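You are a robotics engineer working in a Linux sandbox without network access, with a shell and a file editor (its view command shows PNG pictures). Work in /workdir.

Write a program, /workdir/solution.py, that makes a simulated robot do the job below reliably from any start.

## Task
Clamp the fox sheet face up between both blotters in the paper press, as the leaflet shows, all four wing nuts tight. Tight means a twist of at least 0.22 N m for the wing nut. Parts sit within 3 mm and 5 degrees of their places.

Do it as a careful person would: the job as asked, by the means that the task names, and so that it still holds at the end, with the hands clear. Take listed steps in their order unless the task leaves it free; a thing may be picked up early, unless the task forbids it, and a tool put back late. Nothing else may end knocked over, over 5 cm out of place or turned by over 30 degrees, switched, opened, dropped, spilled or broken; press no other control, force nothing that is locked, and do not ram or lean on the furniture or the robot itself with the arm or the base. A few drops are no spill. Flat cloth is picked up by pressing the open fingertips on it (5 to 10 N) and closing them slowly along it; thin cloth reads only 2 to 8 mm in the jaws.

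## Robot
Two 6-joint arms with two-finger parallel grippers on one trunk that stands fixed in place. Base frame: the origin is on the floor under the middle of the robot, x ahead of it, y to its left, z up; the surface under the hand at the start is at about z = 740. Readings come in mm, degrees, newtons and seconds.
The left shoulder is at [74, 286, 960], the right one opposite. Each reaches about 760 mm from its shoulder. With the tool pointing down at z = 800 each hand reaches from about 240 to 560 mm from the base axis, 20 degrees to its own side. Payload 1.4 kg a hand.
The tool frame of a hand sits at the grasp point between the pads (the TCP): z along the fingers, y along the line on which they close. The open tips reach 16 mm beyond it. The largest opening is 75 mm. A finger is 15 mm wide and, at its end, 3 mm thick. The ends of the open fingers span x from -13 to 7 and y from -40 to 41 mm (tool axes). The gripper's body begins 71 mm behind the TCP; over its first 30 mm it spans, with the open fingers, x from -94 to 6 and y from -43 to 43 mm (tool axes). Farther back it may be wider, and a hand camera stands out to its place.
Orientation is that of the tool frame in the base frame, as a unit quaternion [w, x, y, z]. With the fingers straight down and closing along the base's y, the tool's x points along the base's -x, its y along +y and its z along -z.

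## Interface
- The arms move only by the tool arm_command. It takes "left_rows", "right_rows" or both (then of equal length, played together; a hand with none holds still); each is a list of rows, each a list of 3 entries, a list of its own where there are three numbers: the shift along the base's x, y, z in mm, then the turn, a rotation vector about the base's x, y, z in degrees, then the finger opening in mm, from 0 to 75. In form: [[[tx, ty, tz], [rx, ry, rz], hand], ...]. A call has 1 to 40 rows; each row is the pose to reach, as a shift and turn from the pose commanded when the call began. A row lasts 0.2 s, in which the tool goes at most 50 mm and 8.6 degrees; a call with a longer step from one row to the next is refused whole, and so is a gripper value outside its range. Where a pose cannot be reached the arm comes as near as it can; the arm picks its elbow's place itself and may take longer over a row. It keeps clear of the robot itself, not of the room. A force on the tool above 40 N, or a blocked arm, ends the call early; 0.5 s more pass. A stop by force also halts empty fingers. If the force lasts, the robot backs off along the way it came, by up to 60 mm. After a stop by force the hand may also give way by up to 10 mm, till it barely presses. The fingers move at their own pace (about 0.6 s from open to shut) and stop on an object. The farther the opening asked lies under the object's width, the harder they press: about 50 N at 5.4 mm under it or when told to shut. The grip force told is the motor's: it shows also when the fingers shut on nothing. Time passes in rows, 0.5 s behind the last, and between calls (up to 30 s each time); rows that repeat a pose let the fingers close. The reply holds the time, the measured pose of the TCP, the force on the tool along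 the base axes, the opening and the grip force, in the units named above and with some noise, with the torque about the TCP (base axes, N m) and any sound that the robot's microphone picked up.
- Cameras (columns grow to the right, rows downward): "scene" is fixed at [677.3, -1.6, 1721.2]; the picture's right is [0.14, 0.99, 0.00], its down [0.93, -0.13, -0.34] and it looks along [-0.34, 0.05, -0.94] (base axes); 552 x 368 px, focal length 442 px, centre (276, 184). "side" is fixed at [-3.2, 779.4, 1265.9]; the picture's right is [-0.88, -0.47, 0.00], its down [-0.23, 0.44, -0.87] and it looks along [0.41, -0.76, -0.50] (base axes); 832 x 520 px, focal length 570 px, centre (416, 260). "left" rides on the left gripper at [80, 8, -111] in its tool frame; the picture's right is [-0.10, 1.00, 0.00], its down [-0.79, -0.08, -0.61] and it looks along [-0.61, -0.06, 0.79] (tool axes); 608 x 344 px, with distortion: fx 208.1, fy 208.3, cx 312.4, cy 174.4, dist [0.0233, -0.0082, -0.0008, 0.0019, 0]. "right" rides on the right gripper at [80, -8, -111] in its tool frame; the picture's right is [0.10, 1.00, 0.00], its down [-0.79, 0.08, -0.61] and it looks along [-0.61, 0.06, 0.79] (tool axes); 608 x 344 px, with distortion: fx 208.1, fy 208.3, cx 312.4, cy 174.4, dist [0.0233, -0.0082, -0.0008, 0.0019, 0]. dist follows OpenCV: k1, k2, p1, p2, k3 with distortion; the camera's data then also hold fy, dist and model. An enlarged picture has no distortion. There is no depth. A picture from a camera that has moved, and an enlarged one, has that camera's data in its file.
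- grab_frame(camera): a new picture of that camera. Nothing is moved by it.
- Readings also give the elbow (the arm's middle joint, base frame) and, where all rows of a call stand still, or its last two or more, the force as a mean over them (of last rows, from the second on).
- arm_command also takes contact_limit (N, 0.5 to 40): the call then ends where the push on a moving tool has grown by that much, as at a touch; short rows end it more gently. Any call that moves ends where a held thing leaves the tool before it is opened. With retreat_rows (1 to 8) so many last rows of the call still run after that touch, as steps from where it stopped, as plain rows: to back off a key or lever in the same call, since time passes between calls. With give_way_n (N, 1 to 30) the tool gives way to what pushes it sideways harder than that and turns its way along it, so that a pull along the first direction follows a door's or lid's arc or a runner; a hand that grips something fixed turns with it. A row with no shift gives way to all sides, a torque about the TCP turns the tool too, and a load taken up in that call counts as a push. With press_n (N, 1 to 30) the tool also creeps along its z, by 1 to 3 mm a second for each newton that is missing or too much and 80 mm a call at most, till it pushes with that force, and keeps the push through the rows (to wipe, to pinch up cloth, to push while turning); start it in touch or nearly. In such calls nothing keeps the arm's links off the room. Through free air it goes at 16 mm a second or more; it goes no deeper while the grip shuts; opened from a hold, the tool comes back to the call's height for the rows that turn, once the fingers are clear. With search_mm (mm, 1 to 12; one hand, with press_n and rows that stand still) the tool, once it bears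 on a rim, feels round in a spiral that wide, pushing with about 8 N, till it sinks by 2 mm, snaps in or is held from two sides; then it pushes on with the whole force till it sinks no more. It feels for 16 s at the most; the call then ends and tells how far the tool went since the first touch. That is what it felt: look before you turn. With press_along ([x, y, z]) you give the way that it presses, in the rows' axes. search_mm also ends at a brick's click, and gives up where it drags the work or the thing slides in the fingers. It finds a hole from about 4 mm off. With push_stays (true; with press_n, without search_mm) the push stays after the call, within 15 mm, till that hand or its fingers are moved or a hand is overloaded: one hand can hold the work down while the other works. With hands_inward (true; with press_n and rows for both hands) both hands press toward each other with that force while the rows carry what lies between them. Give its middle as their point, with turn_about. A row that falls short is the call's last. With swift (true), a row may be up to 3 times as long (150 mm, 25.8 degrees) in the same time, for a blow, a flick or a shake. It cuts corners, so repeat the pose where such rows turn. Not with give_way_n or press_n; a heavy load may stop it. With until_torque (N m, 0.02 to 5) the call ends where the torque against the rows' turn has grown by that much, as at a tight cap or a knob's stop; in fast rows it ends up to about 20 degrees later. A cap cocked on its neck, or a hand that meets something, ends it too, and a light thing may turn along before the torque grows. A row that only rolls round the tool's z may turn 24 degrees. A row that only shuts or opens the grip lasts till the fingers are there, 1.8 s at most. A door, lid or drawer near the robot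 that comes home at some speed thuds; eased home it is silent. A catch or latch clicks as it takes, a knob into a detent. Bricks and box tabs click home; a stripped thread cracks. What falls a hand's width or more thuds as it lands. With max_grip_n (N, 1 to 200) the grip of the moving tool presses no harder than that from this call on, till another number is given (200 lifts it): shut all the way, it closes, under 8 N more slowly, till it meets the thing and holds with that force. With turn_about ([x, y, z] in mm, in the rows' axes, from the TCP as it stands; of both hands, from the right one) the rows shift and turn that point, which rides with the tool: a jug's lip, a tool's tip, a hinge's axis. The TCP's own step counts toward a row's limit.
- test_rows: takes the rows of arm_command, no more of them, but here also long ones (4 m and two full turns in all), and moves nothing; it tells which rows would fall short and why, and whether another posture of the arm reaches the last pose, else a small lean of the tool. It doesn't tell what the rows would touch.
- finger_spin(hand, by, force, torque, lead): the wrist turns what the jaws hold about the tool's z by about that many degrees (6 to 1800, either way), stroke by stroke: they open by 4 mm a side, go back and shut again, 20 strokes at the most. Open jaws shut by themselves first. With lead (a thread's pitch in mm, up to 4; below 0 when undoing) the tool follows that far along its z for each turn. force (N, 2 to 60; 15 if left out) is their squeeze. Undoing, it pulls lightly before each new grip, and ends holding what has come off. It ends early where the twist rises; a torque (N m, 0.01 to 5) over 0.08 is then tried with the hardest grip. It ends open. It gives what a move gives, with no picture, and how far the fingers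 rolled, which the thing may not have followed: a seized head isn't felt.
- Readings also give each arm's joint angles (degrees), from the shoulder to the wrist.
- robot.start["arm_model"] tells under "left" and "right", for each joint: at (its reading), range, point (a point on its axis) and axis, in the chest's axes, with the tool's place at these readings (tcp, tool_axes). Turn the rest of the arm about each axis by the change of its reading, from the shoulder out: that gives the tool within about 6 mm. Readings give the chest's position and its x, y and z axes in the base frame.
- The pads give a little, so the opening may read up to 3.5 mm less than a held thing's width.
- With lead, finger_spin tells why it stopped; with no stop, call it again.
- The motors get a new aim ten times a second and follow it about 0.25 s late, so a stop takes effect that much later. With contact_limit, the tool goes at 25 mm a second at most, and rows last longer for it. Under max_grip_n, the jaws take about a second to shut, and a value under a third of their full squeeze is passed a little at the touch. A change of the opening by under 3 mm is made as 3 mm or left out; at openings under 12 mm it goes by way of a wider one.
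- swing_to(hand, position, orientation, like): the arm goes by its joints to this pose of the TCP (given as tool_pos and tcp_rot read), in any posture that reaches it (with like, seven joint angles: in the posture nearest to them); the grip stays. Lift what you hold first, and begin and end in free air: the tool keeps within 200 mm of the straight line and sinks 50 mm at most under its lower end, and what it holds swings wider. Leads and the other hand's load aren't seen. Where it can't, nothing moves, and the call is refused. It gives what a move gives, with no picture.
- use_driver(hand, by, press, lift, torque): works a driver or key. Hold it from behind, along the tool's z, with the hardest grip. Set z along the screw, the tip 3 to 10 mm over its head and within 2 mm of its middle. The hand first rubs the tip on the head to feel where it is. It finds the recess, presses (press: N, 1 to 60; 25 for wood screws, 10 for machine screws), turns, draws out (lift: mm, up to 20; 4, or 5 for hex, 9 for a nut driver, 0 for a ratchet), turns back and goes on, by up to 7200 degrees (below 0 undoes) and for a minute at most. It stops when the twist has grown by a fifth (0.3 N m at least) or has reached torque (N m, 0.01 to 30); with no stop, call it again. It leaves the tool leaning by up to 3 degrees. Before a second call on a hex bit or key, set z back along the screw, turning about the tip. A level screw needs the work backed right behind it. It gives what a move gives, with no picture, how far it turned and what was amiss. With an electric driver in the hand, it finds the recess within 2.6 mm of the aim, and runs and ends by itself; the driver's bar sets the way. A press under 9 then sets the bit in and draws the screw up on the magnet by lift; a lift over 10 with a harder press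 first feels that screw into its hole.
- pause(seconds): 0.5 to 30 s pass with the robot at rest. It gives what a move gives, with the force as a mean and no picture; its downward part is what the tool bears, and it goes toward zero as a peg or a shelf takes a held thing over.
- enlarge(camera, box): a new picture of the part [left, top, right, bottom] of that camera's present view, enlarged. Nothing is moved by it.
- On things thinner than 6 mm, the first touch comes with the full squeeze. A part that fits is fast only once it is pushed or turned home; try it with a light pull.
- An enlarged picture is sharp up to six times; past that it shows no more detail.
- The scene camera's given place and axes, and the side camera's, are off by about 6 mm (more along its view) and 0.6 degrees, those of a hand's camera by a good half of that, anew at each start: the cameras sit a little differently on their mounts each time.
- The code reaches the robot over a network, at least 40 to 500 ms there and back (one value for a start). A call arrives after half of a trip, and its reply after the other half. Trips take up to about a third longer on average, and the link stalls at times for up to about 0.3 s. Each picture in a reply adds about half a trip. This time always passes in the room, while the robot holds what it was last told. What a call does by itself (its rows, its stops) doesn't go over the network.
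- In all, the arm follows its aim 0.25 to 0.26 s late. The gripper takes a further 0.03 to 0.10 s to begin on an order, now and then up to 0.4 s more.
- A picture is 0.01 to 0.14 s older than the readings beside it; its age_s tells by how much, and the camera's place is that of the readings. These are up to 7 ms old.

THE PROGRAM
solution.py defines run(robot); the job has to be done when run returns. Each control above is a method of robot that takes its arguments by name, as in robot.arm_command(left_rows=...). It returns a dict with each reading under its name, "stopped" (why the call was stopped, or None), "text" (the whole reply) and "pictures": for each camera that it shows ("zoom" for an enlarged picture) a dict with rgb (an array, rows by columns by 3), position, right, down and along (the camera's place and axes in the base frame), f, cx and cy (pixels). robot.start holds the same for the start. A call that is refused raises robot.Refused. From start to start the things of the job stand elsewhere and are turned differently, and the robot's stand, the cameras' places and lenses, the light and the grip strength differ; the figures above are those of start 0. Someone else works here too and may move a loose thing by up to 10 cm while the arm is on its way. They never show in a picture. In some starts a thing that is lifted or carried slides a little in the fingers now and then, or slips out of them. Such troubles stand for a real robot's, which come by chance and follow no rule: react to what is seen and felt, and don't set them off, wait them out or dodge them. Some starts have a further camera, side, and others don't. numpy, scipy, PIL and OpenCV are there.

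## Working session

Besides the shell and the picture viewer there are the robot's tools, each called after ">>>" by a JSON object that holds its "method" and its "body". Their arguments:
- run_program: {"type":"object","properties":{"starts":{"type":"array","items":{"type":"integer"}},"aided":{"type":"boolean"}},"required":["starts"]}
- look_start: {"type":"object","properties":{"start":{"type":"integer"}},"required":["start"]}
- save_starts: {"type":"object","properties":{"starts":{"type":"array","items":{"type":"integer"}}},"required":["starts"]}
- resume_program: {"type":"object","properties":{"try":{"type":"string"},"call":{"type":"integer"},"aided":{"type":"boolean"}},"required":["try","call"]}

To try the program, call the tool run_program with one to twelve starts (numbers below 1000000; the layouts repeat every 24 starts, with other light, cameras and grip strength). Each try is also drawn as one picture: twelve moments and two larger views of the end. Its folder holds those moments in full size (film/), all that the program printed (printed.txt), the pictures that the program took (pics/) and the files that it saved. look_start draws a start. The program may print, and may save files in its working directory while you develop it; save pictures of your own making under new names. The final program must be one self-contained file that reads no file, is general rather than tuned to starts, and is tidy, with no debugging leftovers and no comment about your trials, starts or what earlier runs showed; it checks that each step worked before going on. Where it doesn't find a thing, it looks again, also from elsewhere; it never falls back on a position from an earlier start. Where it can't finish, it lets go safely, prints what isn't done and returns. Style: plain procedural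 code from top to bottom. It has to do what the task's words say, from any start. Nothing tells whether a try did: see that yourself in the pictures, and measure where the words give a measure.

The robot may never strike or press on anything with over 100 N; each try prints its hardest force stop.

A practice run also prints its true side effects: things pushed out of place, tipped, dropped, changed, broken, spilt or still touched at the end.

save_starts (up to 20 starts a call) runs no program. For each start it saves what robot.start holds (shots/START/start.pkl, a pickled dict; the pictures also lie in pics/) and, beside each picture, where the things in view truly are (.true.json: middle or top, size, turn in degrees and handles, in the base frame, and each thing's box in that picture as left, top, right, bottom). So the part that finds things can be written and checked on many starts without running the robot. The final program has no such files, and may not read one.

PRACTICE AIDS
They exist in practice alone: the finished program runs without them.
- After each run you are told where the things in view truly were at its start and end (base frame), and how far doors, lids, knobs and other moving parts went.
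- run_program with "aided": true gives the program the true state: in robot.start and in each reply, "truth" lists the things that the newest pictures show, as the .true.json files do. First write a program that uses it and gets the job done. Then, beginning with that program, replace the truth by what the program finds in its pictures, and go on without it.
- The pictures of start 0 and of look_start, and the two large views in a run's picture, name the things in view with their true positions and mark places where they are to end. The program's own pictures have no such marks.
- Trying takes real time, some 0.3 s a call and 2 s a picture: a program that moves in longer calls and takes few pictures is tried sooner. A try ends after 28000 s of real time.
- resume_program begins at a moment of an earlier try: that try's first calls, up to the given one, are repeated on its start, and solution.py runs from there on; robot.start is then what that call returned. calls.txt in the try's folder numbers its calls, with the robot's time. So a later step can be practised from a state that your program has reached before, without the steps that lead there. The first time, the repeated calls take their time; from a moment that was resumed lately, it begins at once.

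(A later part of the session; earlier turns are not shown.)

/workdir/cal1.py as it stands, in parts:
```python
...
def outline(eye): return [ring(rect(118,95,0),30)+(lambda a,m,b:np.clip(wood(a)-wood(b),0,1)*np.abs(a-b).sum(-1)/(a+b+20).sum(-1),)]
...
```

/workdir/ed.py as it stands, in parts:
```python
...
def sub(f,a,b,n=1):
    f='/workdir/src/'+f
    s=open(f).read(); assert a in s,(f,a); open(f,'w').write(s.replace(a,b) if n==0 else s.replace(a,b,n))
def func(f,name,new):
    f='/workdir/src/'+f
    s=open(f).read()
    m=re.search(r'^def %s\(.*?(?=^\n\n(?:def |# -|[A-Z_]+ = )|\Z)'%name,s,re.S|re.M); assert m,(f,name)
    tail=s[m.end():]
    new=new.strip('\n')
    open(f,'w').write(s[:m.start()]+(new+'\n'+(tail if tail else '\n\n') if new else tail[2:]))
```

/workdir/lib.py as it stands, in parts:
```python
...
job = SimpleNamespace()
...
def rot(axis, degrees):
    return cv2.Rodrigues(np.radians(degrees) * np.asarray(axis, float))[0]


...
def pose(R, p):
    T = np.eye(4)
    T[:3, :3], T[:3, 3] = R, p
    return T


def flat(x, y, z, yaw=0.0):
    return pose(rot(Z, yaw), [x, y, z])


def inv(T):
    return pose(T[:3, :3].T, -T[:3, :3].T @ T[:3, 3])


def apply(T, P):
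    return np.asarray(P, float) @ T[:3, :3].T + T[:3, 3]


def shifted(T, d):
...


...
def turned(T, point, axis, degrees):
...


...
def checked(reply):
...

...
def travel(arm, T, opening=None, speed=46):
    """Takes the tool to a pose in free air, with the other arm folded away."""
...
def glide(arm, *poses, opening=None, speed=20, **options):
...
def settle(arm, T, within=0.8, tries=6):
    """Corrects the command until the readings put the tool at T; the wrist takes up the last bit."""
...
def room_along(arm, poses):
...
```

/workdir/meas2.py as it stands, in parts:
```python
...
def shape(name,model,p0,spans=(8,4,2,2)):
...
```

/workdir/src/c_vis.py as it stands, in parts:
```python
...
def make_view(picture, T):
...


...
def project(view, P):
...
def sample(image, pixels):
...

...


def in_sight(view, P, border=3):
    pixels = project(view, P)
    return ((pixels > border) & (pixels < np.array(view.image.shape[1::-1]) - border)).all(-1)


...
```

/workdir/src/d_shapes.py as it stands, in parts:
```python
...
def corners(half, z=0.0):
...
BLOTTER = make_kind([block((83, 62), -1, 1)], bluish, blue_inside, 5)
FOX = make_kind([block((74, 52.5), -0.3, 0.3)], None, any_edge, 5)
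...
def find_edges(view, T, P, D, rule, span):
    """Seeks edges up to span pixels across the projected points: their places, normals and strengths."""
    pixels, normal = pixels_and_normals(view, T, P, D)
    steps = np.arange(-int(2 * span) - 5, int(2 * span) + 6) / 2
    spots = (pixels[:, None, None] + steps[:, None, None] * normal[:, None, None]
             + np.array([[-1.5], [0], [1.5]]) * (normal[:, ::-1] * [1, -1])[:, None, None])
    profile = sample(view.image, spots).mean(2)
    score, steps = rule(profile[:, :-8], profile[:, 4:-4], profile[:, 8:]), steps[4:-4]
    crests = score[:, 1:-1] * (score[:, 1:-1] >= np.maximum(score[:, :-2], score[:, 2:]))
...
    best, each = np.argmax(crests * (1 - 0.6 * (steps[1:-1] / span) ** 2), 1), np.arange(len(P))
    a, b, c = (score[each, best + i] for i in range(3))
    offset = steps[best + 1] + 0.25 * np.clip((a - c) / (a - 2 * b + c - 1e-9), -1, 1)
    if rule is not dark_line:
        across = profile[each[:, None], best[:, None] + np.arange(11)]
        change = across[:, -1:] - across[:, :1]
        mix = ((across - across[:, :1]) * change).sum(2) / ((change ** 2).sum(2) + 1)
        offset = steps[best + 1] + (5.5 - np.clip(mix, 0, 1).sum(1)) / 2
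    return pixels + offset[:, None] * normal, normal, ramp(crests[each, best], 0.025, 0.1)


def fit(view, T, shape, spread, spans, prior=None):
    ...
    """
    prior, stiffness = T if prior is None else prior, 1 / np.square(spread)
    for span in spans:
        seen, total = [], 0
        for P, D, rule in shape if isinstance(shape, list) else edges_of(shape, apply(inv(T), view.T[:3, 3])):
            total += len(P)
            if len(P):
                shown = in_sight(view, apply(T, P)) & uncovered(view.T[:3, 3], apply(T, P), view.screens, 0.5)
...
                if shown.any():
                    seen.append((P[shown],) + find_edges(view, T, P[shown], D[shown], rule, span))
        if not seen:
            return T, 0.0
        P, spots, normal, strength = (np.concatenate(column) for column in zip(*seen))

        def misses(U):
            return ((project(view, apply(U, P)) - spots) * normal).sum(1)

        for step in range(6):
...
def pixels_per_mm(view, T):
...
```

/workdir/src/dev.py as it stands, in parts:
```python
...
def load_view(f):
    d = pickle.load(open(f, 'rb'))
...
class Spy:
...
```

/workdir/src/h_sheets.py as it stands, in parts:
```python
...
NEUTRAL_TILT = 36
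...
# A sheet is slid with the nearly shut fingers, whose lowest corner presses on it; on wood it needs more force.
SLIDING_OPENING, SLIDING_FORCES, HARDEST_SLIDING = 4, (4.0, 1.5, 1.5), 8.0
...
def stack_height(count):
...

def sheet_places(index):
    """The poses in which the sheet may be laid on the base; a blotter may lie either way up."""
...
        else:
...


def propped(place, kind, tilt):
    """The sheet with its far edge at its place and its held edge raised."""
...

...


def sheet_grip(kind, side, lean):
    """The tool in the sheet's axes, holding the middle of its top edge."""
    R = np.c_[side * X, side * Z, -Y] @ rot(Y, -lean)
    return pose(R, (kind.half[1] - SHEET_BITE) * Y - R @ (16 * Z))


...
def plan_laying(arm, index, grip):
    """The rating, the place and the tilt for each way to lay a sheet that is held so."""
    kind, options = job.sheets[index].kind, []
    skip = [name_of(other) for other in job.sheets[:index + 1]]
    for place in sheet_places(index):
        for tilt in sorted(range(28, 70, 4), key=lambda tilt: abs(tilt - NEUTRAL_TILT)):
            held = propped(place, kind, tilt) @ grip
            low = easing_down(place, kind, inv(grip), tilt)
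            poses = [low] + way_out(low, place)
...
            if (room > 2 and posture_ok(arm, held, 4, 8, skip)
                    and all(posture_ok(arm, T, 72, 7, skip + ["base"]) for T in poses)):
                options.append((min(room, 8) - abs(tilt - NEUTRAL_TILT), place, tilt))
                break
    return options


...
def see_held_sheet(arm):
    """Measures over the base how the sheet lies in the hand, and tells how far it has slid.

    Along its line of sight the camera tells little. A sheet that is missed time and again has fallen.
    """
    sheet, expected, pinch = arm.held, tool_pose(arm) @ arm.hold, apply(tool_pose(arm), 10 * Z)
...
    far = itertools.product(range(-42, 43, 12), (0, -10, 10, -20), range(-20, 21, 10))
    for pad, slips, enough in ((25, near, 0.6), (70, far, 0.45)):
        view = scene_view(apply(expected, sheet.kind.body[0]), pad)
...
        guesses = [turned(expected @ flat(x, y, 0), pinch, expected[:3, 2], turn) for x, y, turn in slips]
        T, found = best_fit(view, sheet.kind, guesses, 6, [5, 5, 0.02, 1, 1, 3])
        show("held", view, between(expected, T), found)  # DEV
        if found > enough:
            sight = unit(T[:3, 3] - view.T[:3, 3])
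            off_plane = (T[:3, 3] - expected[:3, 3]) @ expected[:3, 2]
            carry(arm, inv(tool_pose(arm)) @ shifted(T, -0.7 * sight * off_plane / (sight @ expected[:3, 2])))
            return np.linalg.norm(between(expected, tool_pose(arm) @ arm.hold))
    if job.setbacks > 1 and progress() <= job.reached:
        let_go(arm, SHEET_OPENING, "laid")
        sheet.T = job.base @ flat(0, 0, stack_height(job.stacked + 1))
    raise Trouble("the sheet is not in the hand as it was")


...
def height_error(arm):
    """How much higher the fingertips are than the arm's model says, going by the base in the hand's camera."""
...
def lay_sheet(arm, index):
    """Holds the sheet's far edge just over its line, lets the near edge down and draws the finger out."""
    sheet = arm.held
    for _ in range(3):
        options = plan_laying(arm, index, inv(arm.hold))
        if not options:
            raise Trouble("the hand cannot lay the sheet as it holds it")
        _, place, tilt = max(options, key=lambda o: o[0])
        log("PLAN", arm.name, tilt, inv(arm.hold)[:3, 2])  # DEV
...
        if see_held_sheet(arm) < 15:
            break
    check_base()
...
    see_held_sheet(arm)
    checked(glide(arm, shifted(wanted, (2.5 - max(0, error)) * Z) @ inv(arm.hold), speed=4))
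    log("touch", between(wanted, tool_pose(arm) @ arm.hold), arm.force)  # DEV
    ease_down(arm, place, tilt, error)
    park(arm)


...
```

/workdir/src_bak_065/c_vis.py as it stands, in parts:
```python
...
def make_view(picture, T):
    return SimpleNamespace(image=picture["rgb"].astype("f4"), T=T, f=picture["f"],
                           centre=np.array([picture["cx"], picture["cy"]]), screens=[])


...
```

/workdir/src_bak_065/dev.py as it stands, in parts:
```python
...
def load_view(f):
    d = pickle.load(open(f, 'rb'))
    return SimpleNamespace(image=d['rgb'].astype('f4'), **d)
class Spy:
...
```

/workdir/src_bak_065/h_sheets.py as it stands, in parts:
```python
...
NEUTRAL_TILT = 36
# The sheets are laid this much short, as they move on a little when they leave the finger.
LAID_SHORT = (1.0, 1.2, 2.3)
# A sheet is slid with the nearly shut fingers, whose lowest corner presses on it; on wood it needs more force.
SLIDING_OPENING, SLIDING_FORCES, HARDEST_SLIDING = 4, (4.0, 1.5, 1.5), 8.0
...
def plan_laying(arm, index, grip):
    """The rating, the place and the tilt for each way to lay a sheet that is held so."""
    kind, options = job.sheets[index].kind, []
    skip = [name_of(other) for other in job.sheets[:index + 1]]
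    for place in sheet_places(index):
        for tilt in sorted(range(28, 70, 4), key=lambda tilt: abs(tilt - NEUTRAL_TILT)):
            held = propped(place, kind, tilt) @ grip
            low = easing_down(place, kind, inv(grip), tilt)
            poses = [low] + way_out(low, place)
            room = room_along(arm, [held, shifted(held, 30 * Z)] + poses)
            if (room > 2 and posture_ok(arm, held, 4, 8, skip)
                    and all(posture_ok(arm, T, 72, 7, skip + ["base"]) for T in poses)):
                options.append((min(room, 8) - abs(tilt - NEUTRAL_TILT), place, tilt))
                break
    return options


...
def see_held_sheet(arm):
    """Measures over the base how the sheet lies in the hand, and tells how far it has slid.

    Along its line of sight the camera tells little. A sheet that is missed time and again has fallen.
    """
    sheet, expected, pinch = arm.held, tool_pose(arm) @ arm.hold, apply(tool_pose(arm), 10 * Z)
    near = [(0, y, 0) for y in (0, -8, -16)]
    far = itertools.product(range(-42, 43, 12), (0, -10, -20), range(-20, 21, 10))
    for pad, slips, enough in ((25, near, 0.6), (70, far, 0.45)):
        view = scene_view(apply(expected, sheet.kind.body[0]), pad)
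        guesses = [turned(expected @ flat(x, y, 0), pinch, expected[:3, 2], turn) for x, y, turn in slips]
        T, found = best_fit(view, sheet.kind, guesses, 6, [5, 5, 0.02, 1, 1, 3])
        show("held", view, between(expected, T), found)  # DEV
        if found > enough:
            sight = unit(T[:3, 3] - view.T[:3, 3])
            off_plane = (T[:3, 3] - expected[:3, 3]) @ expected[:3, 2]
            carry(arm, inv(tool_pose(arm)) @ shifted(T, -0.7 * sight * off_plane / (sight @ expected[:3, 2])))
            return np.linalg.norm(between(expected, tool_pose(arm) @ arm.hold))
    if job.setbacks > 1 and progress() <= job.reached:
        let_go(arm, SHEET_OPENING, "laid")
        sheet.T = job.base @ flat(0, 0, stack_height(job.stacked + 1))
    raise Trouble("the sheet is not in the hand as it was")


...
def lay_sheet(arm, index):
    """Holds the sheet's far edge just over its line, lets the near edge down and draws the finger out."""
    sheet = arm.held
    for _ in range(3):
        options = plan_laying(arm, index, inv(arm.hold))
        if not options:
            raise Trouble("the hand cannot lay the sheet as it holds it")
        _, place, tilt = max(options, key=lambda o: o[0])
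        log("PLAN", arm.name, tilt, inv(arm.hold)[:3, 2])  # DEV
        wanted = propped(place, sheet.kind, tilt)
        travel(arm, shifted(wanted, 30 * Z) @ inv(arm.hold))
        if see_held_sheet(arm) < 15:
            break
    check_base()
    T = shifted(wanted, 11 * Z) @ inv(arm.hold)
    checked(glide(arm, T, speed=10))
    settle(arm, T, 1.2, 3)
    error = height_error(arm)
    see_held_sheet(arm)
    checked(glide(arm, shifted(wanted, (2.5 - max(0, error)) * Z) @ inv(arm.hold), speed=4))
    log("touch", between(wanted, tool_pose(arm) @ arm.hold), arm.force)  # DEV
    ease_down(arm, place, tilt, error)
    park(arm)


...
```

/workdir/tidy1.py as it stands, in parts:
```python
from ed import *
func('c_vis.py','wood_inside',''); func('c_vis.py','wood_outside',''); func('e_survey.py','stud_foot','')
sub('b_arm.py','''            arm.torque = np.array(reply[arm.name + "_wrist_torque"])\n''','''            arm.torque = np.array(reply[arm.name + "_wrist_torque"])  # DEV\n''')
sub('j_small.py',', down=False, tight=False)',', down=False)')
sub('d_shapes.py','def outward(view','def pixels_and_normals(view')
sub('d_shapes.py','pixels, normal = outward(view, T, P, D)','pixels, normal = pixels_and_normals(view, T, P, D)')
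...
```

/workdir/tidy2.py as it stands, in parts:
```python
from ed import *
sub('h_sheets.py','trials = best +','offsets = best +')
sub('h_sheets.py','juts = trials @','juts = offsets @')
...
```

```bash
cd /workdir && cat > fix1.py <<'EOF'
from ed import *
sub('c_vis.py','''    return SimpleNamespace(image=picture["rgb"].astype("f4"), T=T, f=picture["f"],
                           centre=np.array([picture["cx"], picture["cy"]]), screens=[])
''','''    """A picture from a camera at T; screens are bodies that hide things, decoys mark edges that are not to count."""
    image = picture["rgb"].astype("f4")
    return SimpleNamespace(image=image, T=T, f=picture["f"], centre=np.array([picture["cx"], picture["cy"]]),
                           screens=[], decoys=np.zeros(image.shape[:2], "f4"))
''')
sub('c_vis.py','''def in_sight(view''','''def mark_decoy(view, outline, width):
    pixels = np.round(project(view, outline) - 0.5).astype("i4")
    cv2.polylines(view.decoys, [pixels], True, 1.0, int(width * pixels_per_mm(view, flat(*outline[0]))) + 1)


def in_sight(view''')
sub('d_shapes.py','''    best, each = np.argmax(crests''','''    crests *= sample(view.decoys, spots[:, 5:-5, 1]) < 0.5
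    best, each = np.argmax(crests''')
sub('d_shapes.py','''                if shown.any():
''','''                shown &= sample(view.decoys, project(view, apply(T, P))) < 0.5
                if shown.any():
''')
sub('dev.py',"return SimpleNamespace(image=d['rgb'].astype('f4'), **d)","return SimpleNamespace(image=d['rgb'].astype('f4'), decoys=np.zeros(d['rgb'].shape[:2], 'f4'), **d)")
sub('h_sheets.py','''# The sheets are laid this much short, as they move on a little when they leave the finger.
LAID_SHORT = (1.0, 1.2, 2.3)
''','''# The first two sheets are laid this much short, as they move on a little when they leave the finger.
LAID_SHORT = (1.0, 1.2)
# The edge of the upper blotter is set down this far beyond the fox sheet, which it would otherwise drag along.
BEYOND_FOX = 9.0
''')
func('h_sheets.py','sheet_places','''
def sheet_places(index):
    """The poses in which the sheet may be laid on the base; a blotter may lie either way up."""
    kind, fox = job.sheets[index].kind, job.sheets[1]
    for yaw, flip in itertools.product((0, 180), (0,) if kind is FOX else (0, 180)):
        place = job.base @ flat(0, 0, stack_height(index) + kind.half[2], yaw) @ pose(rot(Y, flip), 0 * Z)
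        if index < 2:
            yield place @ flat(0, LAID_SHORT[index], 0)
        else:
            fox_edge = apply(inv(place) @ fox.T, corners(FOX.half))[:, 1].min()
            yield place @ flat(0, np.clip(fox_edge - BEYOND_FOX + kind.half[1], -5, 1), 0)
''')
sub('h_sheets.py','''def sheet_grip(kind''','''def on_show(index, place, tilt):
    """The two poses in which the held sheet is measured; a blotter's edge does not show against the other blotter."""
    wanted, ahead = propped(place, job.sheets[index].kind, tilt), -place[:3, 1] * (index == 2)
    return shifted(wanted, 20 * ahead + 30 * Z), shifted(wanted, 6 * ahead + 11 * Z)


def sheet_grip(kind''')
sub('h_sheets.py','room = room_along(arm, [held, shifted(held, 30 * Z)] + poses)','room = room_along(arm, [held, on_show(index, place, tilt)[0] @ grip] + poses)')
sub('h_sheets.py','near = [(0, y, 0) for y in (0, -8, -16)]','near = [(0, y, 0) for y in (0, -8, 8, -16)]')
sub('h_sheets.py','(0, -10, -20), range(-20, 21, 10))','(0, -10, 10, -20), range(-20, 21, 10))')
sub('h_sheets.py','''        guesses = [turned(expected @ flat(x, y, 0), pinch''','''        if sheet is job.sheets[2]:
            mark_decoy(view, apply(job.sheets[0].T, corners(BLOTTER.half)), 3)
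        guesses = [turned(expected @ flat(x, y, 0), pinch''')
sub('h_sheets.py','''        wanted = propped(place, sheet.kind, tilt)
        travel(arm, shifted(wanted, 30 * Z) @ inv(arm.hold))
''','''        high, low = on_show(index, place, tilt)
        travel(arm, high @ inv(arm.hold))
''')
sub('h_sheets.py','''    T = shifted(wanted, 11 * Z) @ inv(arm.hold)
    checked(glide(arm, T, speed=10))
    settle(arm, T, 1.2, 3)
    error = height_error(arm)
    see_held_sheet(arm)
''','''    checked(glide(arm, low @ inv(arm.hold), speed=10))
    settle(arm, low @ inv(arm.hold), 1.2, 3)
    error, wanted = height_error(arm), propped(place, sheet.kind, tilt)
    see_held_sheet(arm)
''')
EOF
python3 fix1.py && python3 build.py && cat off.py && cat t9.py | head -60
```

```text
# offline job state from the saved truth
from lib import *
import json,glob,lib
class FR:
    Refused=Exception
def things(s):
    d={}
    for f in glob.glob(f'shots/{s}/pics/*.true.json'):
        t=json.load(open(f));th=t if isinstance(t,list) else t.get('things',t)
        for x in th: d[(x['name'],tuple(x['centre']))]=x
    return list(d.values())
def setup(s):
    job.truth=None;job.surveyed=True;job.home=None;job.setbacks=0;job.chance=np.random.default_rng(0)
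    r=FR();r.start=pickle.load(open(f'shots/{s}/start.pkl','rb'));job.robot=r
    job.arms=[make_arm('left'),make_arm('right')];note(r.start)
    for a in job.arms: a.q=np.array([85*a.side,-5,5,-20,0,0.]);a.command=forward(a,a.q)
    job.scene_pose=camera_pose(r.start['pictures']['scene'])
    th=things(s);g=lambda n:[x for x in th if x['name']==n]
    h=dict(centre=np.add(g('fox sheet')[0]['centre'],[0,-49,0]),yaw=-90);job.board=flat(h['centre'][0]-45,h['centre'][1]+260,748,0)
    b=g('press base')[0];job.base=flat(*b['centre'][:2],BASE_Z,b['yaw']+90)
    job.base=job.base@flat(0,0,0,0 if b['size'][0]<b['size'][1] else 90)
    p=g('press plate')[0];job.plate=new_part(PLATE,flat(*p['centre'][:2],748,p['yaw']+(90 if p['size'][0]<p['size'][1] else 0)))
    job.rack=flat(*h['centre'][:2],748,h['yaw']+90)
    job.sheets=[new_part(k,slot_pose(job.rack,i),'racked') for i,(k,_,_) in enumerate(SLOTS)]
    job.washers=[]
    for w in g('spacer washer'):
        c=np.array(w['centre']);T=flat(*c)
        if w.get('tilt',0)>10:
            l=apply(inv(job.board),c);ax=int(np.argmax(np.abs(l[:2])-BOARD));dn=job.board[:3,ax]*np.sign(l[ax])
            T=pose(rot(np.cross(Z,dn),w['tilt']),c)
        job.washers.append(new_part(WASHER,T))
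    job.nuts=[]
    for n in g('wing nut'):
        c=n['centre']
        job.nuts.append(new_part(NUT,flat(c[0],c[1],748+8,n['yaw'])@pose(rot(X,-90),-10*Y) if n.get('tilt',0)>45 else flat(c[0],c[1],748,n['yaw'])))
lib.log=lambda *a:print(*[('%.1f'%x if isinstance(x,(float,np.floating)) else x) for x in a])
def after_sheets():
    for i,sh in enumerate(job.sheets): sh.T=sheet_places(i)[0];sh.state='laid'
# dry run of the planners on all layouts
from off import *
import time,sys
def sim(s):
    setup(s);after_sheets();job.seats=new_seats();job.home=None;home=job.base
    job.plate.T=plate_place();job.plate.state='laid'
    ev=[]
    for a in job.arms: a.errors[12]=float(os.environ.get('DX',0))
    lib.log=lambda *a:None;lib.snapshot=lambda *a:None
    def pick(arm,part,turn,lean,back=0):
        T=grip_pose(part,turn,lean,back);arm.held=part;part.state='held';carry(arm,inv(T)@part.T);ev.append(arm.name[0].upper()+('w' if part.kind is WASHER else 'n')+('' if lean==11 else str(lean)));return True
    def fw(arm,seat,yaw):
        w=arm.held;w.T=flat(*stud_tip(seat)-(bare_length(seat)-4)*Z);w.state='on';seat.washer=w;arm.held=arm.load=None;ev[-1]+='>%d'%seat.index
    def sn(arm,seat):
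        n=arm.held;n.T=flat(*stud_tip(seat)-9*Z);n.state='on';seat.nut=n;seat.down=True;arm.held=arm.load=None;ev[-1]+='>%d'%seat.index
    def sd(arm,T):
        p=arm.held;t=tilt_of(T@arm.hold);p.T=levelled(T@arm.hold,BOARD_Z-underside(p.kind));p.state='loose';arm.held=arm.load=None;ev[-1]+='~t%.0f'%t
    def dp(t):
        ev.append("TOW(%.0f,%.0f,%.0f)"%tuple(between(job.base,t)[[0,1,5]]));job.home=home;press_is_at(t)
    lib.survey=lambda:None
    lib.pick_small,lib.fit_washer,lib.start_nut,lib.set_down,lib.tow_press=pick,fw,sn,sd,dp
    t0=time.time()
    try:
        put_washers();put_nuts()
        if job.home is not None: ev.append("back "+plan_slide(job.home)[0].name)
    except Trouble as e: ev.append('TROUBLE '+str(e))
    print(s,' '.join(ev),'%.0fs'%(time.time()-t0),flush=True)
for s in map(int,sys.argv[1:]): sim(s)
```

```bash
cd /workdir && ls && wc -l src/*.py && cat fix1.py | head -150
```

```text
ana1.py
ana2.py
ana3.py
ana4.py
build.py
cal1.pkl
cal1.py
cal2.py
col.py
e1.py
e2.py
e3.py
e60.py
ed.py
exp1.py
exp10.py
exp11.py
exp12.py
exp13.py
exp14.py
exp15.py
exp16.py
exp2.py
exp20.py
exp3.py
exp4.py
exp5.py
exp6.py
exp7.py
exp8.py
exp9.py
final_065.py
fing.py
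fing2.py
fix1.py
lg.sh
lg2.sh
lg3.sh
lib.py
lint.py
ll.sh
map1.py
meas.py
meas2.py
meas3.py
mm.py
mont.py
off.py
old
p1.py
p2.py
p3.py
p4.py
peek.py
pics
pk.sh
runs
shots
solution.py
src
src_bak_056
src_bak_060
src_bak_063
src_bak_065
start0
t1.py
t10.py
t11.py
t12.py
t13.py
t14.py
t15.py
t16.py
t17.py
t18.py
t19.py
t2.py
t20.py
t21.py
t22.py
t23.py
t24.py
t25.py
t26.py
t27.py
t28.py
t29.py
t3.py
t30.py
t31.py
t32.py
t33.py
t34.py
t35.py
t36.py
t37.py
t38.py
t39.py
t4.py
t40.py
t41.py
t42.py
t43.py
t44.py
t45.py
t46.py
t47.py
t48.py
t49.py
t49b.txt
t5.py
t50.py
t51.py
t52.py
t53.py
t54.py
t55.py
t6.py
t7.py
t8.py
t9.py
t9a.txt
t_cand.py
tab.py
tidy1.py
tidy2.py
   128 src/a_geom.py
   406 src/b_arm.py
   173 src/c_vis.py
   212 src/d_shapes.py
   108 src/dev.py
   366 src/e_survey.py
    76 src/f_cal.py
   115 src/g_grip.py
   456 src/h_sheets.py
   179 src/i_plate.py
   244 src/j_small.py
   186 src/k_nuts.py
   266 src/l_moving.py
   268 src/m_steps.py
  3183 total
from ed import *
sub('c_vis.py','''    return SimpleNamespace(image=picture["rgb"].astype("f4"), T=T, f=picture["f"],
                           centre=np.array([picture["cx"], picture["cy"]]), screens=[])
''','''    """A picture from a camera at T; screens are bodies that hide things, decoys mark edges that are not to count."""
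    image = picture["rgb"].astype("f4")
    return SimpleNamespace(image=image, T=T, f=picture["f"], centre=np.array([picture["cx"], picture["cy"]]),
                           screens=[], decoys=np.zeros(image.shape[:2], "f4"))
''')
sub('c_vis.py','''def in_sight(view''','''def mark_decoy(view, outline, width):
    pixels = np.round(project(view, outline) - 0.5).astype("i4")
    cv2.polylines(view.decoys, [pixels], True, 1.0, int(width * pixels_per_mm(view, flat(*outline[0]))) + 1)


def in_sight(view''')
sub('d_shapes.py','''    best, each = np.argmax(crests''','''    crests *= sample(view.decoys, spots[:, 5:-5, 1]) < 0.5
    best, each = np.argmax(crests''')
sub('d_shapes.py','''                if shown.any():
''','''                shown &= sample(view.decoys, project(view, apply(T, P))) < 0.5
                if shown.any():
''')
sub('dev.py',"return SimpleNamespace(image=d['rgb'].astype('f4'), **d)","return SimpleNamespace(image=d['rgb'].astype('f4'), decoys=np.zeros(d['rgb'].shape[:2], 'f4'), **d)")
sub('h_sheets.py','''# The sheets are laid this much short, as they move on a little when they leave the finger.
LAID_SHORT = (1.0, 1.2, 2.3)
''','''# The first two sheets are laid this much short, as they move on a little when they leave the finger.
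LAID_SHORT = (1.0, 1.2)
# The edge of the upper blotter is set down this far beyond the fox sheet, which it would otherwise drag along.
BEYOND_FOX = 9.0
''')
func('h_sheets.py','sheet_places','''
def sheet_places(index):
    """The poses in which the sheet may be laid on the base; a blotter may lie either way up."""
    kind, fox = job.sheets[index].kind, job.sheets[1]
    for yaw, flip in itertools.product((0, 180), (0,) if kind is FOX else (0, 180)):
        place = job.base @ flat(0, 0, stack_height(index) + kind.half[2], yaw) @ pose(rot(Y, flip), 0 * Z)
        if index < 2:
            yield place @ flat(0, LAID_SHORT[index], 0)
        else:
            fox_edge = apply(inv(place) @ fox.T, corners(FOX.half))[:, 1].min()
            yield place @ flat(0, np.clip(fox_edge - BEYOND_FOX + kind.half[1], -5, 1), 0)
''')
sub('h_sheets.py','''def sheet_grip(kind''','''def on_show(index, place, tilt):
    """The two poses in which the held sheet is measured; a blotter's edge does not show against the other blotter."""
    wanted, ahead = propped(place, job.sheets[index].kind, tilt), -place[:3, 1] * (index == 2)
    return shifted(wanted, 20 * ahead + 30 * Z), shifted(wanted, 6 * ahead + 11 * Z)


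def sheet_grip(kind''')
sub('h_sheets.py','room = room_along(arm, [held, shifted(held, 30 * Z)] + poses)','room = room_along(arm, [held, on_show(index, place, tilt)[0] @ grip] + poses)')
sub('h_sheets.py','near = [(0, y, 0) for y in (0, -8, -16)]','near = [(0, y, 0) for y in (0, -8, 8, -16)]')
sub('h_sheets.py','(0, -10, -20), range(-20, 21, 10))','(0, -10, 10, -20), range(-20, 21, 10))')
sub('h_sheets.py','''        guesses = [turned(expected @ flat(x, y, 0), pinch''','''        if sheet is job.sheets[2]:
            mark_decoy(view, apply(job.sheets[0].T, corners(BLOTTER.half)), 3)
        guesses = [turned(expected @ flat(x, y, 0), pinch''')
sub('h_sheets.py','''        wanted = propped(place, sheet.kind, tilt)
        travel(arm, shifted(wanted, 30 * Z) @ inv(arm.hold))
''','''        high, low = on_show(index, place, tilt)
        travel(arm, high @ inv(arm.hold))
''')
sub('h_sheets.py','''    T = shifted(wanted, 11 * Z) @ inv(arm.hold)
    checked(glide(arm, T, speed=10))
    settle(arm, T, 1.2, 3)
    error = height_error(arm)
    see_held_sheet(arm)
''','''    checked(glide(arm, low @ inv(arm.hold), speed=10))
    settle(arm, low @ inv(arm.hold), 1.2, 3)
    error, wanted = height_error(arm), propped(place, sheet.kind, tilt)
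    see_held_sheet(arm)
''')
```

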